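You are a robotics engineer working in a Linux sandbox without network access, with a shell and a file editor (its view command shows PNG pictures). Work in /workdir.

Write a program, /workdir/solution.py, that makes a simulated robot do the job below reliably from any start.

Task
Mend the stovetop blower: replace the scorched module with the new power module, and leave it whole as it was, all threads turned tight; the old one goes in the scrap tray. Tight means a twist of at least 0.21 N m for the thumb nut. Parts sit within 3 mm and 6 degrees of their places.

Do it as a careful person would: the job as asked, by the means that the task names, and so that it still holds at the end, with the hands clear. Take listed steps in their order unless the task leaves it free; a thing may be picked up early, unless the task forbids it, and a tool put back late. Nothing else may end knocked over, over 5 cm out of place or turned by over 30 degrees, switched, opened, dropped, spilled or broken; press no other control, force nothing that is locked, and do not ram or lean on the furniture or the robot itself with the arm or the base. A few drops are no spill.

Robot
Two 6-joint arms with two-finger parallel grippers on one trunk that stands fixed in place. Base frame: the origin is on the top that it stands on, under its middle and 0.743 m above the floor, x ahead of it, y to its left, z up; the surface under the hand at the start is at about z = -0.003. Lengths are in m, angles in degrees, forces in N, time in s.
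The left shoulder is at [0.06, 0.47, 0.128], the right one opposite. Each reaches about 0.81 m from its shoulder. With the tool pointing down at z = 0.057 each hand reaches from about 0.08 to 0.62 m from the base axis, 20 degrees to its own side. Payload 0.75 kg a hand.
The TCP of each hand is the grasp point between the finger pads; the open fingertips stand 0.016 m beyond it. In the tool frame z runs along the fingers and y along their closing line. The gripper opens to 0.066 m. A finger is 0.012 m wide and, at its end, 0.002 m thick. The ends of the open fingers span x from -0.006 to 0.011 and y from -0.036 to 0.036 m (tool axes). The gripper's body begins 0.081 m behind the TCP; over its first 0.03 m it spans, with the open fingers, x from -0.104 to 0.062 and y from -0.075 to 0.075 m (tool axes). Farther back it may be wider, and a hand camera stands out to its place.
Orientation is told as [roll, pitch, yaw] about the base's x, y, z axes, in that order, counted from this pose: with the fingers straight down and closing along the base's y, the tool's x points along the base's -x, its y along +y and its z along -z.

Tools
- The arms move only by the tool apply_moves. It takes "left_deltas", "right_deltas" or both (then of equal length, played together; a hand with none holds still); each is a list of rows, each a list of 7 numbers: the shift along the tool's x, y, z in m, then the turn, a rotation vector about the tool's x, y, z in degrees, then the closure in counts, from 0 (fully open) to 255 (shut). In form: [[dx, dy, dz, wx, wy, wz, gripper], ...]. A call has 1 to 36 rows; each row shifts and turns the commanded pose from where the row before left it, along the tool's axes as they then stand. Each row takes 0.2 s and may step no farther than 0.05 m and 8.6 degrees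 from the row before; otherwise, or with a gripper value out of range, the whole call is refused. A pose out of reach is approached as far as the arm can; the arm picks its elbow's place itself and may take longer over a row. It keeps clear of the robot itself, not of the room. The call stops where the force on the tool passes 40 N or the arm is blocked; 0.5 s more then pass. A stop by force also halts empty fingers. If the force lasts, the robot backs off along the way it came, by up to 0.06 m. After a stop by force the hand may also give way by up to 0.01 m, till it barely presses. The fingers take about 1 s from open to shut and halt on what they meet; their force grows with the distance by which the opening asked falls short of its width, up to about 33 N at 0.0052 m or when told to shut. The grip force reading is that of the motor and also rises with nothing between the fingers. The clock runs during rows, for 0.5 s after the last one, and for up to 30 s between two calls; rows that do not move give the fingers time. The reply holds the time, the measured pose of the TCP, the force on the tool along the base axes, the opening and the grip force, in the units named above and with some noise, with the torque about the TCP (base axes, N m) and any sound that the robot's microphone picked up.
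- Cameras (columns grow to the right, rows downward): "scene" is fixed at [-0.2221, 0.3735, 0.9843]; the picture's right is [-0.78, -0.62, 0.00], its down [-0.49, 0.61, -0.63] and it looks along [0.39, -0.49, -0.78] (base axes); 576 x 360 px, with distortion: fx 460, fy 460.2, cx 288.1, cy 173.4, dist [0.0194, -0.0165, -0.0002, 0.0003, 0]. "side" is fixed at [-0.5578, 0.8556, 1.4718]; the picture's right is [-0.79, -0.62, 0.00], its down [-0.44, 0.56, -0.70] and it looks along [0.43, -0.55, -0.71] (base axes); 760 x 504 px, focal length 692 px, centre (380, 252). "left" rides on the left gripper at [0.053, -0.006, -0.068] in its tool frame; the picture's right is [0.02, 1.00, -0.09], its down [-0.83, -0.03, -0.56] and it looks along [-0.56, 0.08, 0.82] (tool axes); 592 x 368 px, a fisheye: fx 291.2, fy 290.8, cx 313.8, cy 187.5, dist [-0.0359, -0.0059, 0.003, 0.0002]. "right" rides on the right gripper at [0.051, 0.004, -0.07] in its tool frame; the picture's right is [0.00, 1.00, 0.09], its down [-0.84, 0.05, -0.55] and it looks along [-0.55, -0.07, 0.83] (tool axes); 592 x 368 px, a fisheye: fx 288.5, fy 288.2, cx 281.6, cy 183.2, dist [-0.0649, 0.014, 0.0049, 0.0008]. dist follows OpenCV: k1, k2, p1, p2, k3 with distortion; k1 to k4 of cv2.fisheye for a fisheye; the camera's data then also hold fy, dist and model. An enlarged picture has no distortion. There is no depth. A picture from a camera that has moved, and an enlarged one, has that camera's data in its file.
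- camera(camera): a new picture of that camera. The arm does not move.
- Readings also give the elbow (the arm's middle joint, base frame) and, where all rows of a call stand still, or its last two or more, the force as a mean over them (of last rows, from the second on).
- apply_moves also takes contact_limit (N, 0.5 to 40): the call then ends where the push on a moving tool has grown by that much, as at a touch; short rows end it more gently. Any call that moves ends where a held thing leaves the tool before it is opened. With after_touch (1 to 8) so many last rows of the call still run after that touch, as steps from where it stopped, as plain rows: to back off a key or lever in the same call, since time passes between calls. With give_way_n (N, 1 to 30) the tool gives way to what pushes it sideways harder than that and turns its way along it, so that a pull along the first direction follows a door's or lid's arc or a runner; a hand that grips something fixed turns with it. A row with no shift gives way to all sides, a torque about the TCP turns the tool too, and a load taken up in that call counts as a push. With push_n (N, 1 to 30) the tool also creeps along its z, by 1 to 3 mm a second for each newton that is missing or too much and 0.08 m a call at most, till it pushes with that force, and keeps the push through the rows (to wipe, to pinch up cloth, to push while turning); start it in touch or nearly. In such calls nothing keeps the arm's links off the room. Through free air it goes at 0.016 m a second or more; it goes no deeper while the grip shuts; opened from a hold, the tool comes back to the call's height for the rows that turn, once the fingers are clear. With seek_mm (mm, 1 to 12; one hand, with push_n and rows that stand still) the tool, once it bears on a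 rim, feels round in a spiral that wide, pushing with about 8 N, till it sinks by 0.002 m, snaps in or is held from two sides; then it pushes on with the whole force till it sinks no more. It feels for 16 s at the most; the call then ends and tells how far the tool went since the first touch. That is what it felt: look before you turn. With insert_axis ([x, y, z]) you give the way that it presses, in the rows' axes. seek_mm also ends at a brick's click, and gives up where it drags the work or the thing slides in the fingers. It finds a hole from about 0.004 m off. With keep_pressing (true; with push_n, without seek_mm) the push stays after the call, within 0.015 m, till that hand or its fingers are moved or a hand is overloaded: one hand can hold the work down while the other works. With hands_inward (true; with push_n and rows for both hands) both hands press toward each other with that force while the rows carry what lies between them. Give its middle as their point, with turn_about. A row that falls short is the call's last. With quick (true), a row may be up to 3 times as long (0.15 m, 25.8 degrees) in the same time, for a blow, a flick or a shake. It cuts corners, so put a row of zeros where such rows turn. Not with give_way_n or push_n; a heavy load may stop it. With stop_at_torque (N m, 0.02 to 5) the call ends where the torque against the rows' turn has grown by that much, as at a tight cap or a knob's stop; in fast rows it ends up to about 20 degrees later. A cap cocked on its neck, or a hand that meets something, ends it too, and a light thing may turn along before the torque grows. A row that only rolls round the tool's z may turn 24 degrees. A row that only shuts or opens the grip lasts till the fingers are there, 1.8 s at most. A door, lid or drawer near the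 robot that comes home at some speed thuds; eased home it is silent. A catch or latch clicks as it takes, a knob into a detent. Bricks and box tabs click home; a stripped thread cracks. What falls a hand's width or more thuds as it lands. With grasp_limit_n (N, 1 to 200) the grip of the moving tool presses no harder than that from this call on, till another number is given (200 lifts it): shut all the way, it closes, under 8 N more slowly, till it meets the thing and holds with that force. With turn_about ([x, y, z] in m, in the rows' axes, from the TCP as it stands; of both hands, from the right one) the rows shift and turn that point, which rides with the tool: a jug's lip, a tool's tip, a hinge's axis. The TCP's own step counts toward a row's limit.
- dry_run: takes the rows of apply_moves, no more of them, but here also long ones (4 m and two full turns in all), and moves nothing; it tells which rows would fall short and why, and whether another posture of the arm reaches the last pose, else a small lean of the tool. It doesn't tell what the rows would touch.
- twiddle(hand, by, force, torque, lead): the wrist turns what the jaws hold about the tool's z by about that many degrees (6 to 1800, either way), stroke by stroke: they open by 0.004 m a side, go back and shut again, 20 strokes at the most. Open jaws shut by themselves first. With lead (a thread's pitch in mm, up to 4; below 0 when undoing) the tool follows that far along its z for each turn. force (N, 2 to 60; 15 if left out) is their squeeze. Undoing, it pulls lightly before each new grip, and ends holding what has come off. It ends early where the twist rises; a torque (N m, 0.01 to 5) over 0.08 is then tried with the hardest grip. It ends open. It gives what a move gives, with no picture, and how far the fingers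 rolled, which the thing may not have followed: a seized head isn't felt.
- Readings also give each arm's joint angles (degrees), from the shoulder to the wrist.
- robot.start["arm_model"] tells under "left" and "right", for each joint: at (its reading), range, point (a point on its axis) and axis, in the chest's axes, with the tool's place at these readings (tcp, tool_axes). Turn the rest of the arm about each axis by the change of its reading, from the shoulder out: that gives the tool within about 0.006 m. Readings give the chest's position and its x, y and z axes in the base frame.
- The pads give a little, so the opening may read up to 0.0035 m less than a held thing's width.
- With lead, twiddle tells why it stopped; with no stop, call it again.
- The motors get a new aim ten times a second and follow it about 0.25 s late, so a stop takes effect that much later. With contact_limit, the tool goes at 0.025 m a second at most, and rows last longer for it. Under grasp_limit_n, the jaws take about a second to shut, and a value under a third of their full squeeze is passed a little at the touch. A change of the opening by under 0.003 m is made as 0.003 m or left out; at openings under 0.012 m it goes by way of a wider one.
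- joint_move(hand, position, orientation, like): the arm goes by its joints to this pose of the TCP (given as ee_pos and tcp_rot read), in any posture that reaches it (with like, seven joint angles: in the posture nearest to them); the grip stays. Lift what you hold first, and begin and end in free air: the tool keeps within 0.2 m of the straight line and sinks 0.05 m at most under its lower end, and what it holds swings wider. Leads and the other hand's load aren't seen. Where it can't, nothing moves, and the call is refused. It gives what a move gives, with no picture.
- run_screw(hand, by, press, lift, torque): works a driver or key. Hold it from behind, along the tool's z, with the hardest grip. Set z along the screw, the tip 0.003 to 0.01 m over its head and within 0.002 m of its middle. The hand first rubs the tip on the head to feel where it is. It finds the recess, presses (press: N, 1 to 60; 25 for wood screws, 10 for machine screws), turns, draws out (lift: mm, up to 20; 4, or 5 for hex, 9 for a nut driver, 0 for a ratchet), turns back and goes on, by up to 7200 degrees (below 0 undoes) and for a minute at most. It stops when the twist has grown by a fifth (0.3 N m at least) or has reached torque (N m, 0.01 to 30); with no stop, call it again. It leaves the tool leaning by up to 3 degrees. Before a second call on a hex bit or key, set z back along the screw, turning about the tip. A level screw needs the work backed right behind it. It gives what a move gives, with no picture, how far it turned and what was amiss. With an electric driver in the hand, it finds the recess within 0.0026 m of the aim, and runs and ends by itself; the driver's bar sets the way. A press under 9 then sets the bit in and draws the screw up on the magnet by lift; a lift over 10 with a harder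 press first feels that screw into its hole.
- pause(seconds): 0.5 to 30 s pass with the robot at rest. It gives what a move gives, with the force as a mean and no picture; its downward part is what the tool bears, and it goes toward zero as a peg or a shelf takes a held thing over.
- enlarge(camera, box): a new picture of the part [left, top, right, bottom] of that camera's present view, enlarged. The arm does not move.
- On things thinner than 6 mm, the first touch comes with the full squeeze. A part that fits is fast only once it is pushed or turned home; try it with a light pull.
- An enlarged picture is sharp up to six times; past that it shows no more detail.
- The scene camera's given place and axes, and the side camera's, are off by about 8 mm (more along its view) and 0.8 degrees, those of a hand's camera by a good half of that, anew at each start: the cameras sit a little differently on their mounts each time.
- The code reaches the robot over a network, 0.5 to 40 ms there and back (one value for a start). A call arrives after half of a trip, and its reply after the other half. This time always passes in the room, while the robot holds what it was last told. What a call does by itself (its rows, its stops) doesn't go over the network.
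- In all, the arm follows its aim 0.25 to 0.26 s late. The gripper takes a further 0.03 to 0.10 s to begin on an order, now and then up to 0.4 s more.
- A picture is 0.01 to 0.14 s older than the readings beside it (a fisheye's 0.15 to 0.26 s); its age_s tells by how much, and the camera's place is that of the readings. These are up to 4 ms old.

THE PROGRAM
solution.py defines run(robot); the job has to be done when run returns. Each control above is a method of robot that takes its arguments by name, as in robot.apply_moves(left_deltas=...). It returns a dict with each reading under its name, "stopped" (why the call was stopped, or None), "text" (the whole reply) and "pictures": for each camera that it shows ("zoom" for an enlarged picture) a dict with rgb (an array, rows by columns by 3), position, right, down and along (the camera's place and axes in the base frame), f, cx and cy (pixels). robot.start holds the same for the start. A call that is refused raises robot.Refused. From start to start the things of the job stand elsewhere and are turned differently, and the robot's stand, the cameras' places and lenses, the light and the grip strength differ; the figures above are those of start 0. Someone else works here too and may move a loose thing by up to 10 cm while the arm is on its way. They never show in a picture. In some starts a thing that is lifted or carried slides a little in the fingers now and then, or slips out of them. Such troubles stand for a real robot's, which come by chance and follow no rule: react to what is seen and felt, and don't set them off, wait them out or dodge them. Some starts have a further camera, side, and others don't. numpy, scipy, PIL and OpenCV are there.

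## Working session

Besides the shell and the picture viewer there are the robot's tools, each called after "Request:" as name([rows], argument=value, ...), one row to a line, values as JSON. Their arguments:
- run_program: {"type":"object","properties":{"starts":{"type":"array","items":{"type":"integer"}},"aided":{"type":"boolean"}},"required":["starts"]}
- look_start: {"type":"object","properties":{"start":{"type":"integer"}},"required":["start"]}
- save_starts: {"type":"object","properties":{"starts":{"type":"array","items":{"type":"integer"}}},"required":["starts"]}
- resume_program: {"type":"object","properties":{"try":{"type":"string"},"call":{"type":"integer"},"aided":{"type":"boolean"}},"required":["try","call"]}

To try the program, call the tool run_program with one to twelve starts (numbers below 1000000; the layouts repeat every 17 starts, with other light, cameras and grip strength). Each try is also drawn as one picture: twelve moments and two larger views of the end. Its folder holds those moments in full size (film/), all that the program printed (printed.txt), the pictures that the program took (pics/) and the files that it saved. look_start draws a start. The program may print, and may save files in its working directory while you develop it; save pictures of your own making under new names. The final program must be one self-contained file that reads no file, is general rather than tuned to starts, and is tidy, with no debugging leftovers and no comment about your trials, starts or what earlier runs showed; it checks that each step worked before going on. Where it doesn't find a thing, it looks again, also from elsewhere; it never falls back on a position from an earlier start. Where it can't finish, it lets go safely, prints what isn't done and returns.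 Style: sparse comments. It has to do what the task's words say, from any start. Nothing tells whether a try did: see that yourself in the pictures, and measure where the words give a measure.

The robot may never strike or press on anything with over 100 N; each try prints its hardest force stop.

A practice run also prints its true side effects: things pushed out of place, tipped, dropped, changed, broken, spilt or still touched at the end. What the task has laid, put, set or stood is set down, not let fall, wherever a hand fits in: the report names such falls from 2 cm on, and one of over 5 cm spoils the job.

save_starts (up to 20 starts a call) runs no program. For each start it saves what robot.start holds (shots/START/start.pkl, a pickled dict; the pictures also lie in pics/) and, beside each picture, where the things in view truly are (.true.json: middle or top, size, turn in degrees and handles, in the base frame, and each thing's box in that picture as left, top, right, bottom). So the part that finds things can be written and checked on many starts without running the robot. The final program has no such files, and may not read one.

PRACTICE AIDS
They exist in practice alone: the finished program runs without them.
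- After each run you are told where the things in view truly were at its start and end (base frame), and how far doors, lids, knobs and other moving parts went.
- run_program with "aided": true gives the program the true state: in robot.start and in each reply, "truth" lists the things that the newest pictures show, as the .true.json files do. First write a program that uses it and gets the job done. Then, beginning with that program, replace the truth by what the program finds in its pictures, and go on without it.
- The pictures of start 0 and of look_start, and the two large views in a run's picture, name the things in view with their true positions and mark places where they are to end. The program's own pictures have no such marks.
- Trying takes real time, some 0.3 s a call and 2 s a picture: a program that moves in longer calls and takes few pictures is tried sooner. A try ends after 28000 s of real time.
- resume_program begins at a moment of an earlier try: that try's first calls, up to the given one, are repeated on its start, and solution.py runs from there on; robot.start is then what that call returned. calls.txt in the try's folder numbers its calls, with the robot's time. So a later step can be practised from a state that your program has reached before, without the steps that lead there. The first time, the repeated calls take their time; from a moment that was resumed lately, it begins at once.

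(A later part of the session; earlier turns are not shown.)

```bash
cd /workdir; cat dev/parts/2_models.py dev/parts/3_vision.py; cat dev/debug.py dev/sub.py dev/off.py
```

```text
# ---------------------------------------------------------------- the parts, in mm at scale 1

STUD_X, STUD_TOP = 50, 156.5
SEAT = {"foot": 0, "module": 78, "copper": 90, "sink": 98, "bracket": 136, "nut": 144}
SHAFT = shift(z=24.5) @ turn(x=90)
BLADE = ((9, 4), (25, 11), (48, 16), (65, 12), (71.5, 4))


def seat(kind, scale, x=0):
    return shift(x * scale * MM, 0, SEAT[kind] * scale * MM)


def bores(z):
    return [(x, 0, z, 3.2) for x in (-STUD_X, STUD_X)]


def propeller(angle):
    blade = np.array([(r, side * w, t) for r, w in BLADE for side in (-1, 1) for t in (-1, 1)])
    blades = [apply(shift(z=37) @ turn(z=angle + 90 * k) @ turn(x=20), blade) for k in range(4)]
    return [apply(SHAFT, solid) for solid in blades + [drum(0, 0, 11, (30, 53.5), 16)]]


def model(kind, scale, angle=0.0):
    studs = (-STUD_X, STUD_X)
    if kind == "foot":
        rims = [block((-24, 24), (s * 21, s * 24), (78, 80.5)) for s in (-1, 1)]
        solids = [block((-62, 62), (-42, 42), (0, 7.5)), block((-62, 62), (-26, 26), (70, 78))]
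        solids += rims + [apply(turn(z=90), rim) for rim in rims]
        solids += [np.vstack([drum(x, 0, 2.5, (78, STUD_TOP - 0.6), 16), drum(x, 0, 1.9, [STUD_TOP], 16)]) for x in studs]
        return Shape.build(solids, (), scale)
    if kind == "module":
        return Shape.build([block((-20, 20), (-20, 20), (0, 12))], (), scale, 1.5)
    if kind == "copper":
        return Shape.build([block((-60, 60), (-20, 20), (0, 8))], bores(8), scale)
    if kind == "sink":
        fins = [block((x - 1.1, x + 1.1), (-25, 25), (5, 38)) for x in np.linspace(-36, 36, 9)]
        tubes = [drum(x, 0, 8, (5, 38)) for x in studs]
        return Shape.build([block((-62, 62), (-25, 25), (0, 5))] + fins + tubes, bores(38), scale, 4)
    if kind == "bracket":
        solids = [block((-60, 60), (-15, 15), (0, 7)), apply(SHAFT, drum(0, 0, 14.2, (-16, 26)))]
        return Shape.build(solids + propeller(angle), bores(7), scale)
    if kind == "nut":
        return Shape.build([drum(0, 0, 12.8, (5, 15), 36), drum(0, 0, 7, (0, 5))], [(0, 0, 15, 3)], scale)
    walls = [block((-62, 62), (s * 44.5, s * 47.5), (4, 24)) for s in (-1, 1)]
    walls += [block((s * 59, s * 62), (-47.5, 47.5), (4, 24)) for s in (-1, 1)]
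    return Shape.build(walls + [block((-62, 62), (-47.5, 47.5), (0, 4))], spacing=5)


FINGER = Shape.build([np.vstack([block((-2.6, 7.8), (0, 1.5), [16.8]), block((-20, 21), (6, 26), [-36]),
                                 block((-27, 27), (8.5, 28), (-55, -72))])], spacing=4)
PALM = Shape.build([block((-20, 20), (-30, 30), (-58, -78)), block((-22, 22), (-75, 75), (-78, -102)),
                    block((40, 64), (-17, 17), (-68, -125)), block((-108, 40), (-23, 23), (-90, -140)),
                    block((-35, 35), (-35, 35), (-100, -230))], spacing=8)
PAD = shift(2.6 * MM, 0, 16.8 * MM)
SLEEVE = Shape.build([drum(0, 0, 42, (-30, 330), 8)], spacing=15)
POLE = Shape.build([np.vstack([drum(0, 0, 58, (-10, 25), 12), drum(0, 0, 36, [125], 12)]),
                    np.vstack([drum(0, 0, 24, (0, 110), 8), drum(-200, 0, 24, (0, 600), 8)])], spacing=10)
BASES = [Shape.build([block((-90, 190), (y - 110, y + 110), (-10, 25)), drum(60, y, 90, (25, 180), 12)], spacing=15)
         for y in (-470, 470)]


def fingers(gap):
    return Shape.union([FINGER.at(np.diag([1, side, 1, 1.0]) @ shift(y=gap / 2)) for side in (-1, 1)])

# ---------------------------------------------------------------- vision

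def camera_pose(picture):
    u, _, v = np.linalg.svd(np.column_stack([picture[k] for k in ("right", "down", "along")]))
    return pose(picture["position"], u @ v)


def pixels(lens, points):
    """Picture places of points that are given in the camera's own axes."""
    if lens.get("model") == "fisheye":
        radius = length(points[..., :2]) + 1e-12
        angle = np.arctan2(radius, points[..., 2]).clip(max=1.4)
        gain = angle * np.polyval([*lens["dist"][::-1], 1], angle ** 2) / radius
    else:
        gain = 1 / points[..., 2].clip(min=1e-4)
    return points[..., :2] * gain[..., None] * [lens["f"], lens.get("fy", lens["f"])] + [lens["cx"], lens["cy"]]


def sample(image, places):
    return cv2.remap(image, places.astype("f4"), None, cv2.INTER_LINEAR, borderValue=(90, 90, 90))


def tint(colour, image):
    """How well each pixel of a white-balanced plan view has this colour, from 0 to 1."""
    r, g, b = cv2.split(cv2.GaussianBlur(image, (0, 0), 1) + 6)
    warm, red = (r - b) / (r + b), (r - g) / (r + g)
    if colour == "brass":
        return np.clip(np.minimum(warm * 6 - 0.5, 3.6 - red * 8), 0, 1)
    if colour == "red":
        return np.clip(red * 8 - 1.6, 0, 1)
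    if colour == "warm":
        return np.clip(warm * 6 - 1, 0, 1)
    level = (r + g + b) / 3
    level = level / (cv2.medianBlur((level / 2).clip(0, 255).astype("u1"), 101) * 2.0 + 1)
    return np.clip(np.minimum(level * 5 - 5, 2 - abs(warm) * 8), 0, 1)


class View:
    """A hand camera's picture, with the joint angles at which it was taken."""

    def __init__(self, arm, picture):
        self.arm, self.q, self.gap, self.lens = arm, arm.q, arm.gap, picture
        self.mount = inverse(arm.forward(arm.q)) @ camera_pose(picture)
        image = np.asarray(picture["rgb"], "f4") / arm.white
        self.image = cv2.GaussianBlur(image * np.float32(130 / max(np.percentile(image, 80), 15)), (0, 0), 0.8)
        self.size = np.array(image.shape[1::-1])

    def tool(self, errors=None):
        return self.arm.tool(self.q, errors)

    def camera(self, errors=None):
        return self.tool(errors) @ nudge(self.mount, (self.arm.errors if errors is None else errors)[11:17])

    def shows(self, points, covers=()):
        camera = self.camera()
        local = apply(inverse(camera), points)
        places = pixels(self.lens, local)
        shown = (places > 4).all(1) & (places < self.size - 5).all(1) & (unit(local)[:, 2] > 0.55)
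        shown[shown] = ~fingers(self.gap).at(self.tool()).hides(camera[:3, 3], points[shown], self.arm.doubt)
        for cover in covers:
            shown[shown] = ~cover.hides(camera[:3, 3], points[shown])
        return shown

    def edges(self, shape, T, covers=()):
        """The shape's edge points and tangents that this picture can show."""
        edges = shape.outline(apply(inverse(T), self.camera()[:3, 3]))
        return edges[self.shows(apply(T, edges[:, :3]), [shape.at(T), *covers])]

    def trace(self, edges, relative, reach):
        """Seeks each edge across its direction; gives the places found, the normals and the strengths."""
        if not len(edges):
            return np.zeros((0, 2)), np.zeros((0, 2)), np.zeros(0)
        places = pixels(self.lens, apply(relative, edges[:, :3]))
        along = unit(pixels(self.lens, apply(relative, edges[:, :3] + 1e-5 * edges[:, 3:])) - places)
        across = along[:, ::-1] * [1, -1]
        steps = np.arange(-reach - 2, reach + 3)
        line = places[:, None] + steps[:, None] * across[:, None]
        strips = [sample(self.image, line + k * along[:, None]) for k in (-2, 0, 2)]
        profile = sum(strips) / 3
        slope = length(profile[:, 2:] - profile[:, :-2])
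        before, middle, after = slope[:, :-2], slope[:, 1:-1], slope[:, 2:]
        floor = 2.5 + 0.03 * length(profile[:, 2:-2]) + 0.7 * length(strips[2] - strips[0])[:, 2:-2]
        strength = (middle >= before) * (middle > after) * middle ** 2 / (middle ** 2 + floor ** 2)
        best = np.arange(len(edges)), (strength * middle ** 0.3 * np.exp(-(steps[2:-2] / reach) ** 2 * 1.5)).argmax(1)
        fraction = (after - before)[best] / (2 * (2 * middle - before - after)[best].clip(min=1e-3))
        return places + (steps[2:-2][best[1]] + fraction.clip(-0.5, 0.5))[:, None] * across, across, strength[best]

    def agreement(self, shape, T, covers=()):
        """The share of the shape's edges that the picture has where they should be."""
        edges, relative = self.edges(shape, T, covers), inverse(self.camera()) @ T
        found, _, strength = self.trace(edges, relative, 3)
        miss = length(found - pixels(self.lens, apply(relative, edges[:, :3])))
        return (strength * np.exp(-(miss / 1.8) ** 2)).sum() / (len(edges) + 5)

    def tinted(self, body, colour):
        """Whether the top of a flat body has this colour."""
        image, grid = self.plan(shift(*body.centre[:2], body.high[2] - MM), 100, MM)
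        points = grid.reshape(-1, 3)
        top = body.hides(self.camera()[:3, 3], points) & self.shows(points)
        return tint(colour, image).ravel()[top].sum() > 0.3 * top.sum()

    def plan(self, plane, half, cell):
        """The picture laid out on a frame's x-y plane, and that plane's points."""
        steps = np.arange(-half, half + 1) * cell
        grid = apply(plane, np.stack([*np.meshgrid(steps, steps), np.zeros((len(steps),) * 2)], -1))
        camera = self.camera()
        blur = 0.4 * cell * self.lens["f"] / length((camera - plane)[:3, 3])
        image = cv2.GaussianBlur(self.image, (0, 0), blur) if blur > 0.6 else self.image
        return sample(image, pixels(self.lens, apply(inverse(camera), grid))), grid

    def match(self, shape, guesses, radius, covers=(), colour=None, keep=3, axes=None):
        """Slides each guessed pose over the picture, along x and y of the axes; gives the best (score, pose) pairs."""
        plane = pose(guesses[0][:3, 3], axes)
        plane = plane @ shift(z=np.percentile(apply(inverse(plane) @ guesses[0], shape.corners)[:, 2], 60))
        eye, flat = self.camera()[:3, 3], inverse(plane)
        cell = float(np.clip(length(apply(flat, eye)) / 300, 0.5 * MM, MM))
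        span = int(radius / cell)
        rim = int((length(apply(flat @ guesses[0], shape.corners)).max() * 1.2 + 0.01) / cell)
        image, grid = self.plan(plane, span + rim, cell)
        gy, gx = np.gradient(np.log(cv2.GaussianBlur(image, (0, 0), 0.7) + 25), axis=(0, 1))
        field = np.stack([(gx * gx - gy * gy).sum(-1), (2 * gx * gy).sum(-1)], -1)
        field /= (gx * gx + gy * gy).sum(-1)[..., None] + 0.04 ** 2
        hue = tint(colour, image).astype("f4") if colour else 1
        if covers and radius >= 0.06:
            shown = self.shows(grid[::4, ::4].reshape(-1, 3), covers).reshape(grid[::4, ::4].shape[:2])
            shown = cv2.resize(shown.astype("f4"), image.shape[:2])
            field, hue = field * shown[..., None], hue * shown
        results = []
        for T in guesses:
            placed = shape.at(T)
            edges = placed.outline(eye)
            edges = edges[~placed.hides(eye, edges[:, :3])]
            whole = len(edges)
            if radius < 0.06:
                edges = edges[self.shows(edges[:, :3], covers)]
            rays = (np.stack([edges[:, :3], edges[:, :3] + 1e-5 * edges[:, 3:]]) - eye) @ plane[:3, :3]
            spots = (apply(flat, eye) - rays * apply(flat, eye)[2] / rays[..., 2:].clip(max=-1e-3))[..., :2] / cell
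            spots = spots[:, (abs(spots[0]) < rim - 1).all(1)]
            if spots.shape[1] < 15:
                continue
            dx, dy = unit(spots[1] - spots[0]).T
            cells = (spots[0] + rim).round().astype("i4")
            stencil = np.zeros((2 * rim + 1, 2 * rim + 1, 2), "f4")
            np.add.at(stencil, (cells[:, 1], cells[:, 0]), np.c_[dy * dy - dx * dx, -2 * dx * dy])
            score = cv2.matchTemplate(field, stencil, cv2.TM_CCORR) / (len(cells) * whole) ** 0.5
            if colour:
                patch = cv2.fillConvexPoly(np.zeros(stencil.shape[:2], "f4"), cv2.convexHull(cells), 1)
                score = (score + 0.1) * cv2.matchTemplate(hue, patch / patch.sum(), cv2.TM_CCORR) ** 2
            for _ in range(keep):
                _, top, _, spot = cv2.minMaxLoc(score)
                results.append((top, plane @ shift(*(np.array(spot) - span) * cell) @ flat @ T))
                cv2.circle(score, spot, max(5, span // 12), -1, -1)
        return sorted(results, key=lambda result: -result[0])[:keep]


def adjust(sightings, spread, reaches, start=None):
    """Fits values with the given prior spread so that the edges fall on those in the pictures.

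    Each sighting is a view, its edges, and their pose in the camera as a function of the values.
    """
    spread = np.array(spread, float)
    values = np.zeros(len(spread)) if start is None else np.array(start, float)
    for reach in reaches:
        rows, misses, weights = [], [], []
        for view, edges, relative in sightings:
            found, across, strength = view.trace(edges, relative(values), reach)
            trials = values + np.vstack([0 * spread, np.diag(spread) * 1e-3])
            gaps = np.array([((pixels(view.lens, apply(relative(v), edges[:, :3])) - found) * across).sum(1)
                             for v in trials])
            rows.append((gaps[1:] - gaps[0]).T * 1e3)
            misses.append(gaps[0])
            weights.append(strength ** 2 * 100 / (len(edges) + 50))
        rows, misses, weights = np.vstack(rows), np.concatenate(misses), np.concatenate(weights)
        step = np.zeros(len(spread))
        for _ in range(5):
            trust = weights / (1 + ((misses + rows @ step) / (0.45 * reach)) ** 2) ** 2 * (3 / reach) ** 2
            step = -np.linalg.solve(rows.T * trust @ rows + np.eye(len(spread)), rows.T * trust @ misses + values / spread)
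        values = values + step * spread
    return values


def refine(view, shape, T, spread, covers=(), reaches=(8, 5, 3, 3, 3)):
    """How well the shape fits the view near T, and the pose at which it does."""
    camera = inverse(view.camera())
    sighting = view, view.edges(shape, T, covers), lambda step: camera @ nudge(T, step)
    fitted = nudge(T, adjust([sighting], spread, reaches))
    return view.agreement(shape, fitted, covers), fitted


def best_of(results):
    return max(results, key=lambda result: result[0], default=(0.0, None))



# ---- practice harness
import pickle,os,time,traceback,copy,json
np.set_printoptions(suppress=True,linewidth=200,precision=1)
class Rec:
    def __init__(s,r,n): s.r=r;s.n=n;s.start=r.start;s.Refused=r.Refused;s.clock=0
    def __getattr__(s,k):
        def f(**kw):
            s.n+=1;x=getattr(s.r,k)(**kw);s.clock=x.get('clock',s.clock);s.last=x
            ex=[l for l in x['text'].split('\n') if k in('apply_moves','joint_move') and not l.startswith(('clock','left_','right_','chest','left joints','right joints','stops so far'))]
            if ex or x['stopped']: note('!!',x['stopped'],ex)
            return x
        return f
LOG=open('log.txt','w');REC=None;JOB=None;os.makedirs('dbg',exist_ok=True)
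def dump(name,extra=None):
    JOB.mishaps=None
    for a in JOB.bench.arms: a.robot=None
    try:
        with open(name,'wb') as f: P(f).dump((JOB,extra))
    finally:
        JOB.mishaps=(Trouble,REC.Refused,ValueError,IndexError,cv2.error)
        for a in JOB.bench.arms: a.robot=REC
class P(pickle.Pickler):
    def persistent_id(s,o):
        if (isinstance(o,type) or type(o).__name__=='function') and globals().get(o.__name__) is o: return o.__name__
        if isinstance(o,Shape) and hasattr(o,'key'): return o.key
class U(pickle.Unpickler):
    def persistent_load(s,k): return globals()[k] if isinstance(k,str) else model(*k)
_model=model
def model(*a):
    m=_model(*a);m.key=a;return m
def _vs(v):
    d=dict(v.__dict__);d.pop('image');d['lens']={k:x for k,x in dict(v.lens).items()};return d
def _vl(v,d):
    v.__dict__.update(d)
View.__getstate__=_vs
def _as(a):
    d=dict(a.__dict__);d['lens']=dict(a.lens,rgb=np.zeros((368,592,0)));return d
Arm.__getstate__=_as
def note(*a,show=None):
    f=lambda x:'%.2f'%x if isinstance(x,(float,np.floating)) else '['+' '.join('%.1f'%v for v in x.ravel())+']' if isinstance(x,np.ndarray) else str(x)
    print(REC.n,*map(f,a),file=LOG,flush=True)
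    if show:
        v,shape,covers,T=show;im=(255*(v.image/255).clip(0,1)**0.75).astype('u1')
        if T is not None:
          for u in pixels(v.lens,apply(inverse(v.camera())@T,v.edges(shape,T,covers)[:,:3])): cv2.circle(im,tuple((u*16).round().astype(int).tolist()),12,(0,255,0),-1,cv2.LINE_AA,4)
        cv2.putText(im,' '.join([str(REC.n),*map(f,a[:3])]),(5,22),0,.7,(255,255,0),2);k=f'dbg/{REC.n:04d}_{a[0]}'
        cv2.imwrite(k+'.jpg',im[...,::-1]);dump(k+'.pkl',(v,a[1],T))
_cal=calibrate
def calibrate(arm,views,*a):
    dump(f'dbg/{REC.n:04d}_calib.pkl',(views,a));return _cal(arm,views,*a)
_scan=scan
def scan(*a):
    V=_scan(*a);dump(f'dbg/{REC.n:04d}_scan.pkl',V);return V
_perform=Job.perform
def perform(s,action,subject):
    dump(f'dbg/{REC.n:04d}_step.pkl');note('=====',action.__name__,getattr(subject,'name',''),int(REC.clock),int(time.time()-T0));return _perform(s,action,subject)
Job.perform=perform
_note=note
def note(*a,**k):
    _note(*a,**k)
    if a[0]=='AGAIN' and not isinstance(a[1],Trouble): _note(traceback.format_exc())
T0=time.time()
def run(robot):
    global REC,JOB
    R=os.environ.get('RES') or (open('/workdir/dev/resume.txt').read().strip() if robot.start['clock']>0.5 else '')
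    REC=Rec(robot,int(R.split('/')[-1].split('_')[0]) if R else 0)
    if R:
        JOB=U(open(R,'rb')).load()[0]
        for a in JOB.bench.arms: a.robot=REC
    else: JOB=Job(REC)
    try: JOB.work();print(REC.n,'calls',int(time.time()-T0),'s')
    except Exception as e:
        note(traceback.format_exc());print('CRASHED at',REC.n,repr(e))
import glob
def sub(k,a,b):
    f=glob.glob(f'/workdir/dev/parts/{k}_*.py')[0] if len(str(k))==1 else k
    s=open(f).read();assert s.count(a)==1,(f,a[:60],s.count(a));open(f,'w').write(s.replace(a,b))
def redef(k,name,new):
    "replace a top-level or method definition"
    import re
    f=glob.glob(f'/workdir/dev/parts/{k}_*.py')[0];L=open(f).read().split('\n')
    I=[i for i,l in enumerate(L) if re.match(rf'\s*(def|class) {name}\b',l)];assert len(I)==1,(name,I);i=I[0];ind=len(L[i])-len(L[i].lstrip());j=i+1
    while j<len(L) and (not L[j].strip() or len(L[j])-len(L[j].lstrip())>ind): j+=1
    if new:
        while not L[j-1].strip(): j-=1
    open(f,'w').write('\n'.join(L[:i]+(new.strip('\n').split('\n') if new else [])+L[j:]))
import glob,pickle,sys,time
from PIL import Image
for f in sorted(glob.glob('/workdir/dev/parts/*.py')): exec(compile(open(f).read(),f,'exec'))
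np.set_printoptions(suppress=True,linewidth=200)
def load(run):
    d=sorted(glob.glob('/workdir/runs/'+run))[-1];P=pickle.load(open(d+'/pics.pkl','rb'));A={k:Kinematics(k) for k in('left','right')};V=[];T={}
    for k,a in A.items():
        s=[p['rgb'][:150].reshape(-1,3) for p in P if p['cam']==k and p['tag']=='survey']
        a.white=np.ones(3,'f4')
        if s: s=np.vstack(s).astype('f4');s=s[s.mean(1)>np.median(s.mean(1))];a.white=np.median(s/s.mean(1)[:,None],0)
    for p in P:
        for t in p['truth'] or []: T[t['name']]=t
        if p['cam'] in A:
            a=A[p['cam']];a.q=np.degrees(p['q']);a.gap=p['gap'];v=View(a,p);v.tag=p['tag'];v.truth={t['name']:t for t in p['truth'] or []};V.append(v)
    return A,V,T
def tpose(t,z=None): return shift(*t['centre'][:2],t['foot_top_z'][0] if z is None else z)@turn(z=t['yaw'])
def paint(v,items,k=1.0,flip=False):
    im=cv2.resize((255*(v.image/255).clip(0,1)**0.75).astype('u1'),None,fx=k,fy=k,interpolation=cv2.INTER_CUBIC if k>1 else cv2.INTER_AREA)
    for P,col in items:
        for u in (pixels(v.lens,apply(inverse(v.camera()),P))+.5)*k-.5:
            if abs(u).max()<1e4: cv2.circle(im,tuple((u*16).round().astype(int).tolist()),12,col,-1,cv2.LINE_AA,4)
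    return im[::-1,::-1] if flip else im
def tile(ims,cols,out='/workdir/pics/m.png'):
    h=max(i.shape[0] for i in ims);w=max(i.shape[1] for i in ims);rows=(len(ims)+cols-1)//cols
    m=np.zeros((h*rows,w*min(cols,len(ims)),3),'uint8')
    for k,i in enumerate(ims): m[h*(k//cols):h*(k//cols)+i.shape[0],w*(k%cols):w*(k%cols)+i.shape[1]]=i if i.ndim==3 else i[...,None]
    Image.fromarray(m).save(out)
RUNS=[d.split('/')[-1] for d in sorted(glob.glob('/workdir/runs/023_*'))]
def note(*a): pass
def note(*a,**k): pass
class U(pickle.Unpickler):
    def persistent_load(s,k): return globals().get(k,k) if isinstance(k,str) else cmodel(*k)
def _img(v):
    image=np.asarray(v.lens["rgb"],"f4")/v.arm.white;v.image=cv2.GaussianBlur(image*np.float32(130/max(np.percentile(image,80),15)),(0,0),0.8);return v
def dbg(run,pat):
    "yields (name, job, extra) with views restored"
    for d in sorted(glob.glob('/workdir/runs/'+run)):
      for f in sorted(glob.glob(d+'/dbg/'+pat+'*.pkl')):
        J,x=U(open(f,'rb')).load()
        for v in (x or ()):
            for w in (v if isinstance(v,list) else [v]):
                if isinstance(w,View): _img(w)
        yield d.split('start')[-1]+':'+f.split('/')[-1][:-4],J,x
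import functools
cmodel=functools.lru_cache(None)(lambda *k:model(*k))
```

```bash
cd /workdir; ./tw '034_start31'; ./tw '034_start28'; ./tw 033_start14; ./mv_ '03[234]_*'
```

```text
## 31
835 tighten 2070: <0.9> 3 5 1 8 <0.5> 9 12 14 22 <0.5> 20 26 30 34 35 31 38 (-3,3,-6°) <0.6> 34 31 31 35 36 31 34 26 31 22 (-6,11,-16°) <0.4> =f1
   <1.4> 14 17 19 14 <1.7> 23 22 24 25 29 <1.1> 33 29 33 33 36 32 39 40 <1.5> =s1
   <0.1> 23 56 (-1,2,-3°) <0.6> =f2
   <1.4> 45 <0.4> =s2
   
## 28
629 tighten 1536: <0.5> 29 27 22 8 24 32 <0.9> 32 37 39 39 <1.7> =f1
   <0.5> 11 27 46 (4,-1,-4°) <0.7> =s2
   <-0.1> 8 -2 21 39 44 (-4,4,-5°) <1.2> =f2
   
## 14
724 tighten 1764: <0.9> 7 0 1 8 <1.0> 6 1 3 5 <1.2> 4 1 5 3 <0.6> 4 7 10 11 <1.0> =f0
   <0.3> 4 6 5 9 9 12 <1.1> 0 1 8 2 5 2 <0.6> 4 5 5 7 14 16 <0.5> =s0
   <0.6> 10 17 29 32 22 <0.6> 34 39 39 <0.8> =f1
   <-0.3> 3 22 33 38 44 <0.2> =s2
   <0.3> 13 -2 35 42 53 (-2,3,-6°) <0.8> =f2
   Traceback (most recent call last):
  File "/workdir/./mv_", line 6, in <module>
    for l in open(d+'/log.txt'):
             ~~~~^^^^^^^^^^^^^^
FileNotFoundError: [Errno 2] No such file or directory: '/workdir/runs/032_start120/log.txt'
```

```bash
cd /workdir; rm -rf runs/029* runs/031* runs/032*; ./mv_ '03[34]_*'; ./tw '034_start[12][856]' ; ./tw 034_start33; ./tw '033_start[05]'; ./tw '033_start13';./tw '033_start7'
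```

```text
033:0
033:1
033:10
033:13
033:14 609:put_fir(15,-9,-7°/15) 724:tigh176(-3,3,-6°/16)
033:16 875:tigh195(5,4,-3°/43)
033:2 77:takefir(-6,-1,2°/25)
033:3 567:put_sec(-4,2,-4°/15)
033:5
033:6
033:7
033:9
034:18 74:takefir(-3,6,-1°/22)
034:21
034:22
034:24
034:25 73:takefir(-7,-5,4°/22) 678:tigh145(-2,6,-3°/32)
034:26 753:put_fir(7,-7,1°/12) 910:tigh201(1,11,-1°/34)
034:27 77:takefir(-1,-7,5°/22) 309:scrasco(4,19,6°/8)
034:28 73:takefir(-5,0,0°/14) 529:put_fir(3,-4,-9°/14) 629:tigh153(-1,3,-10°/7)
034:29 583:takehea(15,-22,6°/8)
034:31 608:put_sec(-7,11,-4°/15) 711:put_fir(8,2,0°/16) 835:tigh207(-10,16,-25°/13)
034:32 74:takefir(-13,-5,4°/20)
034:33 637:put_fir(9,1,-3°/11)
## 18
672 tighten 1615: <0.9> 8 7 7 9 <1.2> 9 0 5 6 <1.0> 8 7 6 7 <1.0> 6 4 9 3 <0.9> =f0
   <1.4> 7 4 6 6 5 3 <1.8> 6 3 7 11 9 12 <1.2> 8 4 6 10 5 8 <0.7> =s0
   <0.6> 8 6 9 9 <0.8> 7 3 7 5 <0.6> 11 3 10 11 <0.6> 10 7 7 10 <0.4> =f0
   <0.8> 6 6 7 8 8 6 <0.8> 6 4 6 6 6 4 <0.5> 4 2 9 5 0 5 <0.1> =s0
   <-0.2> 6 2 7 5 <0.4> 6 8 6 7 <-0.2> 4 6 8 6 <-0.2> 5 9 17 19 <-0.2> =f0
   <0.1> 12 26 31 32 26 14 0 41 46 <-0.1> =s1
   <-0.7> 30 41 46 <-0.3> =f2
   <0.1> 31 25 23 14 1 44 <-0.0> =s2
   
## 25
678 tighten 1457: <1.3> 7 7 11 5 <1.4> 5 5 9 5 <1.1> 6 11 3 7 <1.0> 7 9 9 4 <0.6> =f0
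   <0.6> 7 5 9 5 7 7 <0.8> 8 4 10 8 6 7 <0.5> 5 6 6 3 7 9 <0.4> =s0
   <0.7> 7 9 10 6 <0.9> 9 9 8 6 <0.7> 7 11 4 7 <0.4> 5 8 7 9 <0.3> =f0
   <0.2> 5 3 5 6 1 9 <0.2> 8 6 9 3 4 4 <-0.3> 5 7 11 10 4 9 <-0.4> =s0
   <0.6> 8 9 11 5 <0.0> 10 12 10 8 <0.3> 12 10 -2 10 <-0.3> 4 11 17 18 10 <-0.4> =f0
   <-0.3> 12 40 46 <-0.3> =s2
   <-0.3> 18 14 30 28 33 31 34 <-0.2> 7 7 35 37 41 <-0.7> =f1
   <0.1> 35 29 21 <-1.0> =s2
   <-0.5> 19 12 -1 27 42 <-0.9> =f2
   
## 26
910 tighten 2012: <1.4> 11 8 9 4 <1.3> 3 2 6 4 <1.1> 6 5 4 6 <0.7> 5 5 5 4 <0.9> =f0
   <1.0> 3 7 4 0 8 5 <1.1> 4 2 6 6 8 3 <0.5> 8 4 6 0 6 5 <0.4> =s0
   <0.4> 4 5 4 5 <0.3> 4 6 5 6 <0.3> 7 7 6 7 <0.2> 8 5 5 9 <0.1> =f0
   <-0.1> 5 7 4 6 3 6 <0.3> 5 5 6 8 2 9 <0.1> 4 3 7 3 6 7 <-0.2> =s0
   <-0.4> 7 7 6 5 <-0.3> 6 6 5 8 <-0.4> 11 8 4 3 <-0.2> 8 11 7 6 <-0.7> =f0
   <-0.6> 1 4 8 9 8 6 <-0.5> 6 9 8 4 11 6 <-0.2> 5 12 19 23 31 34 39 41 <-0.5> =s1
   <-1.3> 17 23 26 26 28 <-0.9> 30 28 30 33 40 37 <-1.0> =f1
   <-1.1> 41 35 28 24 <-0.9> =s2
   <-1.1> 38 34 27 18 <-1.6> =f2
   
## 28
629 tighten 1536: <0.5> 29 27 22 8 24 32 <0.9> 32 37 39 39 <1.7> =f1
   <0.5> 11 27 46 (4,-1,-4°) <0.7> =s2
   <-0.1> 8 -2 21 39 44 (-4,4,-5°) <1.2> =f2
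   
## 33
729 tighten 1692: <1.6> 4 8 8 8 <1.4> 5 3 5 6 <1.3> 9 5 8 6 <1.5> 6 11 11 3 <1.2> =f0
   <1.2> 9 8 6 5 10 7 <1.4> 4 2 7 4 8 9 <0.8> 6 7 7 5 8 9 <1.0> =s0
   <1.2> 4 7 4 5 <1.3> 4 7 5 6 <0.9> 6 4 5 8 <1.0> 2 4 10 13 <0.6> =f0
   <0.1> 1 4 10 5 8 7 <0.8> 7 5 6 5 5 9 <0.6> 4 5 9 5 7 7 <0.1> =s0
   <0.1> 4 1 6 6 <0.7> 4 5 4 8 <0.5> 7 6 11 6 <0.7> 6 0 4 2 <0.4> =f0
   <-0.4> 15 22 24 31 33 40 42 <0.2> =s1
   <0.1> 16 22 28 29 26 <0.4> 20 33 31 34 39 43 <0.2> =f1
   <-0.0> 8 34 51 (0,-1,-3°) <0.1> =s2
   <0.3> 42 41 34 <0.1> =f2
   
## 0
720 tighten 1649: <1.4> 9 10 8 6 <0.9> 12 11 5 7 <0.8> 10 10 10 9 <0.9> 7 12 7 7 <1.0> =f0
   <0.7> 2 5 1 9 2 5 <0.9> 7 7 1 6 3 4 <0.7> 7 8 4 3 5 3 <0.5> =s0
   <0.5> 7 8 5 7 <0.4> 8 7 7 9 <0.3> 3 6 5 5 <0.2> 7 9 5 6 <0.2> =f0
   <0.5> 7 7 7 6 5 3 <0.5> 4 6 3 7 6 5 <-0.4> 4 -1 5 5 7 5 <-0.1> =s0
   <0.3> 3 7 3 10 <0.3> 11 13 6 8 <0.3> 11 7 6 6 <-0.2> 9 7 7 4 <-0.2> =f0
   <-0.4> 10 5 9 3 3 6 <-0.1> 8 7 8 7 5 5 <-1.0> 7 12 13 18 21 28 <-0.9> =s0
   <-0.6> 12 19 15 19 <0.0> 23 24 23 32 31 36 <-0.7> 33 32 30 34 44 <-0.6> =f1
   <-0.9> 25 16 -3 57 <-1.1> =s2
   <-0.9> 4 14 40 42 <-0.8> =f2
   
## 5
## 13
622 tighten 1446: <1.0> 5 5 10 4 <1.3> 10 5 5 6 <1.1> 5 7 6 7 <0.8> 8 3 10 8 <0.7> =f0
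   <1.0> 8 1 7 <0.8> 7 8 6 <0.4> 10 7 9 <0.5> 6 3 12 <0.7> 9 6 9 <0.2> =s0
   <0.6> 7 7 6 9 <0.6> 4 6 7 7 <0.3> 9 14 24 28 33 <0.3> 39 42 48 <0.3> =f1
   <0.6> 27 31 32 42 42 <0.3> =s2
   <0.1> 32 58 <0.5> =f2
   
## 7
```

```bash
cd /workdir; ./lg 034_start31 855 935; ./tw 034_start28 1
```

```text
857 look blower .53 [-.1 .7 -.1 0 0 .5]
857 misfit first nut .72 [0 .2 .5 .1 0 0]
857 off centre [.7 -.5 .1] 32.50
860 step -10.00 .71 .30 21.60 [-.2 .2 -.4]
861 step 5.00 .63 1.00 21.60 [-.1 .4 -.6]
862 step 20.00 .87 .90 21.60 [-.1 .4 -.8]
863 step 25.00 1.16 1.70 21.60 [-.1 .6 -.8]
866 look blower .54 [.3 -.3 .1 0 0 -.4]
866 misfit first nut .71 [.1 0 .5 0 0 0]
866 off centre [-.2 .1 -.7] 32.50
869 step -14.38 1.09 1.60 21.60 [-.1 .1 -.7]
870 step -2.92 1.25 2.30 21.60 [-.3 .2 -.9]
871 step 5.07 1.67 2.30 21.60 [-.2 .3 -.8]
872 step 10.07 1.60 3.10 21.60 [-.2 .4 -.9]
873 step 15.07 1.70 3.20 21.60 [0 .6 -.9]
874 step 20.07 1.34 3.20 21.60 [.4 .6 -.9]
875 step 25.00 1.66 3.80 21.60 [.6 .6 -1.0]
878 look blower .54 [-3.0 3.0 .1 0 -.1 -6.5]
878 misfit first nut .70 [.1 0 .6 .1 0 0]
878 off centre [-.6 1.1 -1.1] 32.80
888 step -20.00 1.50 3.40 22.10 [.3 1.0 -.4]
889 step -15.00 1.12 3.70 22.10 [.8 1.2 -.4]
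890 step -10.00 1.27 3.40 22.10 [.9 1.4 -.4]
891 step -5.00 1.58 3.40 22.10 [1.3 1.1 -.3]
892 step .00 1.54 3.70 22.40 [1.4 1.0 -.3]
893 step 5.00 1.13 3.60 22.70 [1.4 1.1 -.6]
894 step 10.00 1.34 3.70 22.70 [1.6 1.0 -1.0]
895 step 15.00 .98 3.00 23.00 [1.5 1.1 -1.2]
896 step 20.00 1.33 3.30 23.20 [1.7 1.0 -1.3]
897 step 25.00 .89 2.30 23.20 [1.5 1.4 -1.4]
900 look blower .52 [-5.7 10.6 -.3 -.2 -.3 -16.5]
900 misfit first nut .70 [.2 .1 .4 0 -.1 0]
902 snug first nut 1
903 stroke room 50 8.50 18.95 [-95.2 -11.7 116.9 -3.2 72.6 -146.8]
905 look blower .52 [-1.0 .3 1.7 .3 .4 .5]
905 misfit second nut .68 [.1 0 1.4 0 0 0]
910 off centre [.3 -.6 -.7] 33.30
913 step -10.00 .65 1.40 21.60 [.4 1.0 -1.8]
914 step 5.00 .77 1.60 21.60 [.4 1.0 -1.9]
915 step 18.87 .99 1.60 21.60 [.3 .6 -1.8]
916 step 25.00 .59 1.50 21.60 [.3 .3 -1.8]
919 look blower .53 [.5 .4 -1.7 .2 0 -.6]
919 misfit second nut .74 [.5 .1 1.7 0 0 0]
919 off centre [.1 0 0] 32.50
922 step -11.46 1.25 1.80 21.60 [.2 1.0 -2.3]
923 step -1.82 .84 2.50 21.60 [.7 1.0 -2.3]
924 step 8.52 1.08 2.30 21.60 [.6 .9 -2.4]
925 step 17.76 1.14 2.40 21.60 [.5 .9 -2.4]
926 step 25.00 1.46 2.50 21.60 [.4 1.0 -2.4]
929 look blower .52 [.4 -.7 -.1 -.7 .1 -.6]
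929 misfit second nut .73 [1.6 .9 1.1 -.1 .1 0]
929 off centre [-.1 -1.0 -.8] 32.80
932 step -19.29 1.52 3.10 21.60 [.3 .7 -2.5]
933 step -14.29 1.48 2.50 21.60 [.2 .7 -2.5]
934 step -8.84 1.86 2.50 21.60 [.3 .8 -2.6]
935 step -3.84 1.41 3.40 21.60 [.2 .9 -2.8]
## 28
73 take_off first: <1.7> <2.3> <2.8> <3.1> <3.9> <4.2> <5.0> <5.3> <5.7> <6.1> <5.9> <5.9> PULL True 3.99 0.19 {155 AGAIN injected} 
165 take_off second: <0.5> <0.7> <1.5> <2.6> <3.7> <4.5> <5.6> <6.1> <5.8> PULL True 4.40 0.25 
469 put_on second: <4.8> <5.6> <5.7> <4.6> <3.7> <2.6> <1.6> <1.5> <1.1> 
529 put_on first: <5.7> <5.5> <5.2> <4.9> <4.8> <4.2> <3.7> <3.4> <2.8> <2.1> <1.7> <2.2> (2,0,-7°) <1.4> 
629 tighten 1536: <0.5> 29 27 22 8 24 32 <0.9> 32 37 39 39 <1.7> =f1
   <0.5> 11 27 46 (4,-1,-4°) <0.7> =s2
   <-0.1> 8 -2 21 39 44 (-4,4,-5°) <1.2> =f2
   
```

```bash
cd /workdir; grep -v "  moved" runs/034_start27/log.txt | grep -n -B6 -A8 "blower has turned" | cut -c1-170; grep "stroke room" runs/034_*/log.txt | cut -d: -f1,2 | sed 's/runs.034_start//; s/.log.txt//' | awk '{k=$1; sub(/:.*/,"",k); if (c[k]++<2) print}'
```

```text
29-106 look blower 0.51 [1.0 1.4 -0.2 0.4 -0.2 0.9]
30-106 misfit first nut 0.70 [0.1 -0.1 2.6 0.0 0.0 -0.0]
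31-106 off centre [-0.1 -0.4 -0.1] 32.70
32-109 look blower 0.53 [0.1 -2.4 0.5 -0.2 -0.0 0.4]
33-109 misfit first nut 0.66 [0.0 -0.3 3.2 -0.0 0.0 0.0]
34-109 off centre [0.7 2.6 -0.5] 32.10
35:109 AGAIN the blower has turned
36-110 AGAIN the hand doesn't fit where it has to go
37-111 AGAIN the hand doesn't fit where it has to go
38-113 stroke room 40 7.69 112.08 [-84.9 2.7 101.2 1.3 77.7 12.1]
39-115 look blower 0.60 [-1.4 -0.5 0.1 -0.8 0.5 0.1]
40-115 misfit first nut 0.66 [0.2 -0.5 2.4 0.1 -0.0 -0.0]
41-121 off centre [0.1 -0.2 -0.2] 32.10
42-127 look blower 0.60 [-0.6 0.7 0.2 0.5 0.2 -0.1]
43-127 misfit first nut 0.58 [-0.1 -0.0 3.1 0.2 0.1 0.0]
18:75 stroke room 40 8.58 108.68 [66.4 22.8 71.0 -4.2 87.1 -132.1]
18:177 stroke room 80 11.46 43.46 [61.0 4.9 96.5 -4.1 79.3 -71.9]
21:77 stroke room 60 7.83 -102.70 [74.3 24.1 68.7 -1.3 88.1 92.3]
21:145 stroke room 80 11.06 38.78 [71.6 4.5 96.9 -1.4 79.4 -52.1]
22:71 stroke room 50 9.06 -101.51 [-51.3 -13.3 117.0 -1.7 78.0 -11.9]
22:142 stroke room 50 7.63 16.07 [-68.0 -4.7 107.7 -1.7 78.7 -146.9]
24:74 stroke room 50 7.13 -97.67 [-57.7 -11.7 117.3 0.6 74.2 -31.8]
24:146 stroke room 40 8.52 64.80 [-70.2 0.6 103.7 0.7 75.5 152.5]
25:74 stroke room 60 7.78 -104.42 [82.6 36.1 49.9 -0.6 96.8 77.3]
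25:228 stroke room 80 9.84 41.43 [78.0 15.1 83.9 -0.6 83.7 -77.0]
26:74 stroke room 60 7.90 -103.11 [79.5 34.2 51.6 0.0 96.1 102.2]
26:194 stroke room 80 11.20 40.67 [80.3 11.5 87.3 -0.1 83.0 -42.3]
27:78 stroke room 40 8.28 -76.34 [-83.7 -0.4 105.0 0.7 77.0 -152.6]
27:113 stroke room 40 7.69 112.08 [-84.9 2.7 101.2 1.3 77.7 12.1]
28:74 stroke room 50 7.74 -69.97 [72.3 6.5 96.3 2.8 76.8 72.1]
28:166 stroke room 80 10.21 40.89 [73.9 -10.9 116.5 3.3 73.7 -37.2]
29:74 stroke room 50 7.88 -75.21 [80.7 5.5 97.2 -0.5 75.6 111.9]
29:140 stroke room 80 10.12 40.68 [91.7 -6.5 111.5 -0.6 73.2 7.1]
31:71 stroke room 50 7.49 -77.45 [-78.6 -17.0 121.9 -3.8 73.3 -61.6]
31:175 stroke room 50 7.97 61.65 [-90.8 -3.0 107.4 -3.7 73.9 147.5]
32:75 stroke room 50 8.19 -71.89 [81.7 34.5 54.5 -5.7 92.6 37.5]
32:232 stroke room 80 10.59 38.48 [76.8 16.5 83.1 -5.8 82.1 -81.9]
33:75 stroke room 50 7.72 -75.12 [-74.6 14.0 84.9 2.8 81.2 -72.0]
33:153 stroke room 80 7.70 -141.21 [-80.9 32.4 55.8 3.0 92.1 -12.3]
```

```bash
cd /workdir; ./lg 034_start21 240 330
```

```text
242 confirm heat sink .43 [25.4 -98.9 5.3]
242 truth False blower foot [182.0 -63.0 73.0] [129.0 87.0 163.0] mine [128.5 -124.6 14.3] [0 0 10.0]
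244 confirm heat sink .39 [39.3 -86.7 -8.6]
244 truth False blower foot [182.0 -63.0 73.0] [129.0 87.0 163.0] mine [128.5 -124.6 14.3] [0 0 10.0]
246 confirm heat sink .26 [24.3 -105.5 -5.1]
246 truth False blower foot [182.0 -63.0 73.0] [129.0 87.0 163.0] mine [128.5 -124.6 14.3] [0 0 10.0]
248 confirm heat sink .29 [217.2 -230.0 33.2]
248 truth False blower foot [182.0 -63.0 73.0] [129.0 87.0 163.0] mine [128.5 -124.6 14.3] [0 0 10.0]
250 confirm heat sink .44 [125.2 -208.2 34.5]
250 truth False blower foot [182.0 -63.0 73.0] [129.0 87.0 163.0] mine [128.5 -124.6 14.3] [0 0 10.0]
252 confirm heat sink .10 [191.9 -205.7 33.2]
252 truth False blower foot [182.0 -63.0 73.0] [129.0 87.0 163.0] mine [128.5 -124.6 14.3] [0 0 10.0]
277 confirm heat sink .30 [-3.4 8.6 -5.5]
277 truth False blower foot [182.0 -63.0 73.0] [129.0 87.0 163.0] mine [128.5 -124.6 14.3] [0 0 10.0]
279 confirm heat sink .04 [-10.1 28.1 -5.5]
279 truth False blower foot [182.0 -63.0 73.0] [129.0 87.0 163.0] mine [128.5 -124.6 14.3] [0 0 10.0]
281 confirm heat sink .39 [25.2 -98.8 5.6]
281 truth False blower foot [182.0 -63.0 73.0] [129.0 87.0 163.0] mine [128.5 -124.6 14.3] [0 0 10.0]
283 confirm heat sink .43 [25.4 -98.4 5.5]
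283 truth False blower foot [182.0 -63.0 73.0] [129.0 87.0 163.0] mine [128.5 -124.6 14.3] [0 0 10.0]
285 confirm heat sink .14 [-23.5 -4.2 -4.6]
285 truth False blower foot [182.0 -63.0 73.0] [129.0 87.0 163.0] mine [128.5 -124.6 14.3] [0 0 10.0]
288 confirm heat sink .09 [268.9 262.3 -5.5]
288 truth False blower foot [182.0 -63.0 73.0] [129.0 87.0 163.0] mine [128.5 -124.6 14.3] [0 0 10.0]
290 confirm heat sink .00 [274.6 289.1 34.1]
290 truth False blower foot [182.0 -63.0 73.0] [129.0 87.0 163.0] mine [128.5 -124.6 14.3] [0 0 10.0]
292 confirm heat sink .00 [282.6 316.1 34.1]
292 truth False blower foot [182.0 -63.0 73.0] [129.0 87.0 163.0] mine [128.5 -124.6 14.3] [0 0 10.0]
294 confirm heat sink .00 [262.5 270.0 34.1]
294 truth False blower foot [182.0 -63.0 73.0] [129.0 87.0 163.0] mine [128.5 -124.6 14.3] [0 0 10.0]
296 confirm heat sink .00 [286.6 276.1 34.1]
296 truth False blower foot [182.0 -63.0 73.0] [129.0 87.0 163.0] mine [128.5 -124.6 14.3] [0 0 10.0]
298 confirm heat sink .00 [328.6 291.1 34.1]
298 truth False blower foot [182.0 -63.0 73.0] [129.0 87.0 163.0] mine [128.5 -124.6 14.3] [0 0 10.0]
300 confirm heat sink .00 [267.6 263.1 34.1]
300 truth False blower foot [182.0 -63.0 73.0] [129.0 87.0 163.0] mine [128.5 -124.6 14.3] [0 0 10.0]
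300 AGAIN the heat sink can't be found
309 confirm heat sink .23 [-27.7 -23.2 -5.8]
309 truth False blower foot [182.0 -63.0 73.0] [129.0 87.0 163.0] mine [128.5 -124.6 14.3] [0 0 10.0]
311 confirm heat sink .41 [26.7 -98.8 4.6]
311 truth False blower foot [182.0 -63.0 73.0] [129.0 87.0 163.0] mine [128.5 -124.6 14.3] [0 0 10.0]
313 confirm heat sink .24 [-32.6 -70.4 -3.8]
313 truth False blower foot [182.0 -63.0 73.0] [129.0 87.0 163.0] mine [128.5 -124.6 14.3] [0 0 10.0]
315 confirm heat sink .52 [49.1 -93.7 33.7]
315 truth False blower foot [182.0 -63.0 73.0] [129.0 87.0 163.0] mine [128.5 -124.6 14.3] [0 0 10.0]
317 confirm heat sink .29 [70.2 -331.5 34.0]
317 truth False blower foot [182.0 -63.0 73.0] [129.0 87.0 163.0] mine [128.5 -124.6 14.3] [0 0 10.0]
319 confirm heat sink .51 [35.9 -104.8 33.8]
319 truth False blower foot [182.0 -63.0 73.0] [129.0 87.0 163.0] mine [128.5 -124.6 14.3] [0 0 10.0]
```

```bash
cd /workdir; sed -i 's/grep -v "  moved"; else/grep -v "  moved\\| truth "; else/' lg; ./lg 034_start21 225 240;  ./sh_ 3 0.7 '21:242,283,315,319,244,246'; tail -5 runs/034_start21/printed.txt; cat dev/inject.py
```

```text
229 closed heat sink -.60 [0 -1.0 -1.1 -.4 -.2 .2]
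231 look heat sink .67 [-.1 -.6 -.1 -.1 -.2 -.2]
232 !! stopped in row 9 (right hand): the held thing left the tool; the commanded pose is now the measured one ['stopped in row 9 (right hand): the held thing left the to
233 AGAIN stopped in row 9 (right hand): the held thing left the tool; the commanded pose is now the measured one
6
Mishap: the hand can't get at the scorched module
Mishap: the hand can't get at the scorched module
Mishap: the hand can't get at the scorched module
Not done: scrap the scorched module; put the power module on; put the copper plate on; put the heat sink on; put the motor bracket on; put the second nut on; put the first nut on; tighten the nuts; clear the left hand; clear the right hand.
639 calls 1806 s

# ---- practice only: opens the jaws during some carries, to test the recovery
RNG=np.random.default_rng(int(os.getcwd().split('start')[-1])*7+int(os.getcwd().split('/')[-1][:3]));FUSE=[None];DROPS=[0];P_DROP=0.22;MAX_DROPS=3
_take=take_up
def take_up(arm,thing):
    FUSE[0]=None
    if RNG.random()<P_DROP and DROPS[0]<MAX_DROPS and arm.bench.outlook==0: FUSE[0]=int(RNG.integers(5,22) if RNG.random()<.4 else RNG.integers(22,70))
    _take(arm,thing)
_play=Arm.play
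def play(s,rows,**k):
    held=s.bench.carried_by(s)
    if FUSE[0] is None or not held or s.closure!=255: return _play(s,rows,**k)
    if len(rows)<FUSE[0]:
        FUSE[0]-=len(rows);return _play(s,rows,**k)
    n=FUSE[0];FUSE[0]=None;DROPS[0]+=1
    _play(s,rows[:n]);_play(s,s.jaw_rows(min(OPEN,s.gap+.012),4));_play(s,s.jaw_rows(0,3));s.jump(s.q)
    note('INJECT',held[0].name,held[0].here()[:3,3]*1e3,s.gap*1e3);print('inject',REC.n,held[0].name,(held[0].here()[:3,3]*1e3).round())
    raise Trouble('injected')
Arm.play=play
_confirm=confirm
def confirm(bench,thing,T):
    r=_confirm(bench,thing,T)
    if thing.lost:
        tr=[t for t in REC.last.get('truth') or [] if 'centre' in t]
        if tr:
            c=thing.body().centre;t=min(tr,key=lambda t:length(np.array(t['centre'])-c));note('truth',r,t['name'],np.array(t['centre'])*1e3,np.array(t['size'])*1e3,'mine',c*1e3,thing.here()[2,:3]*10)
    return r
```

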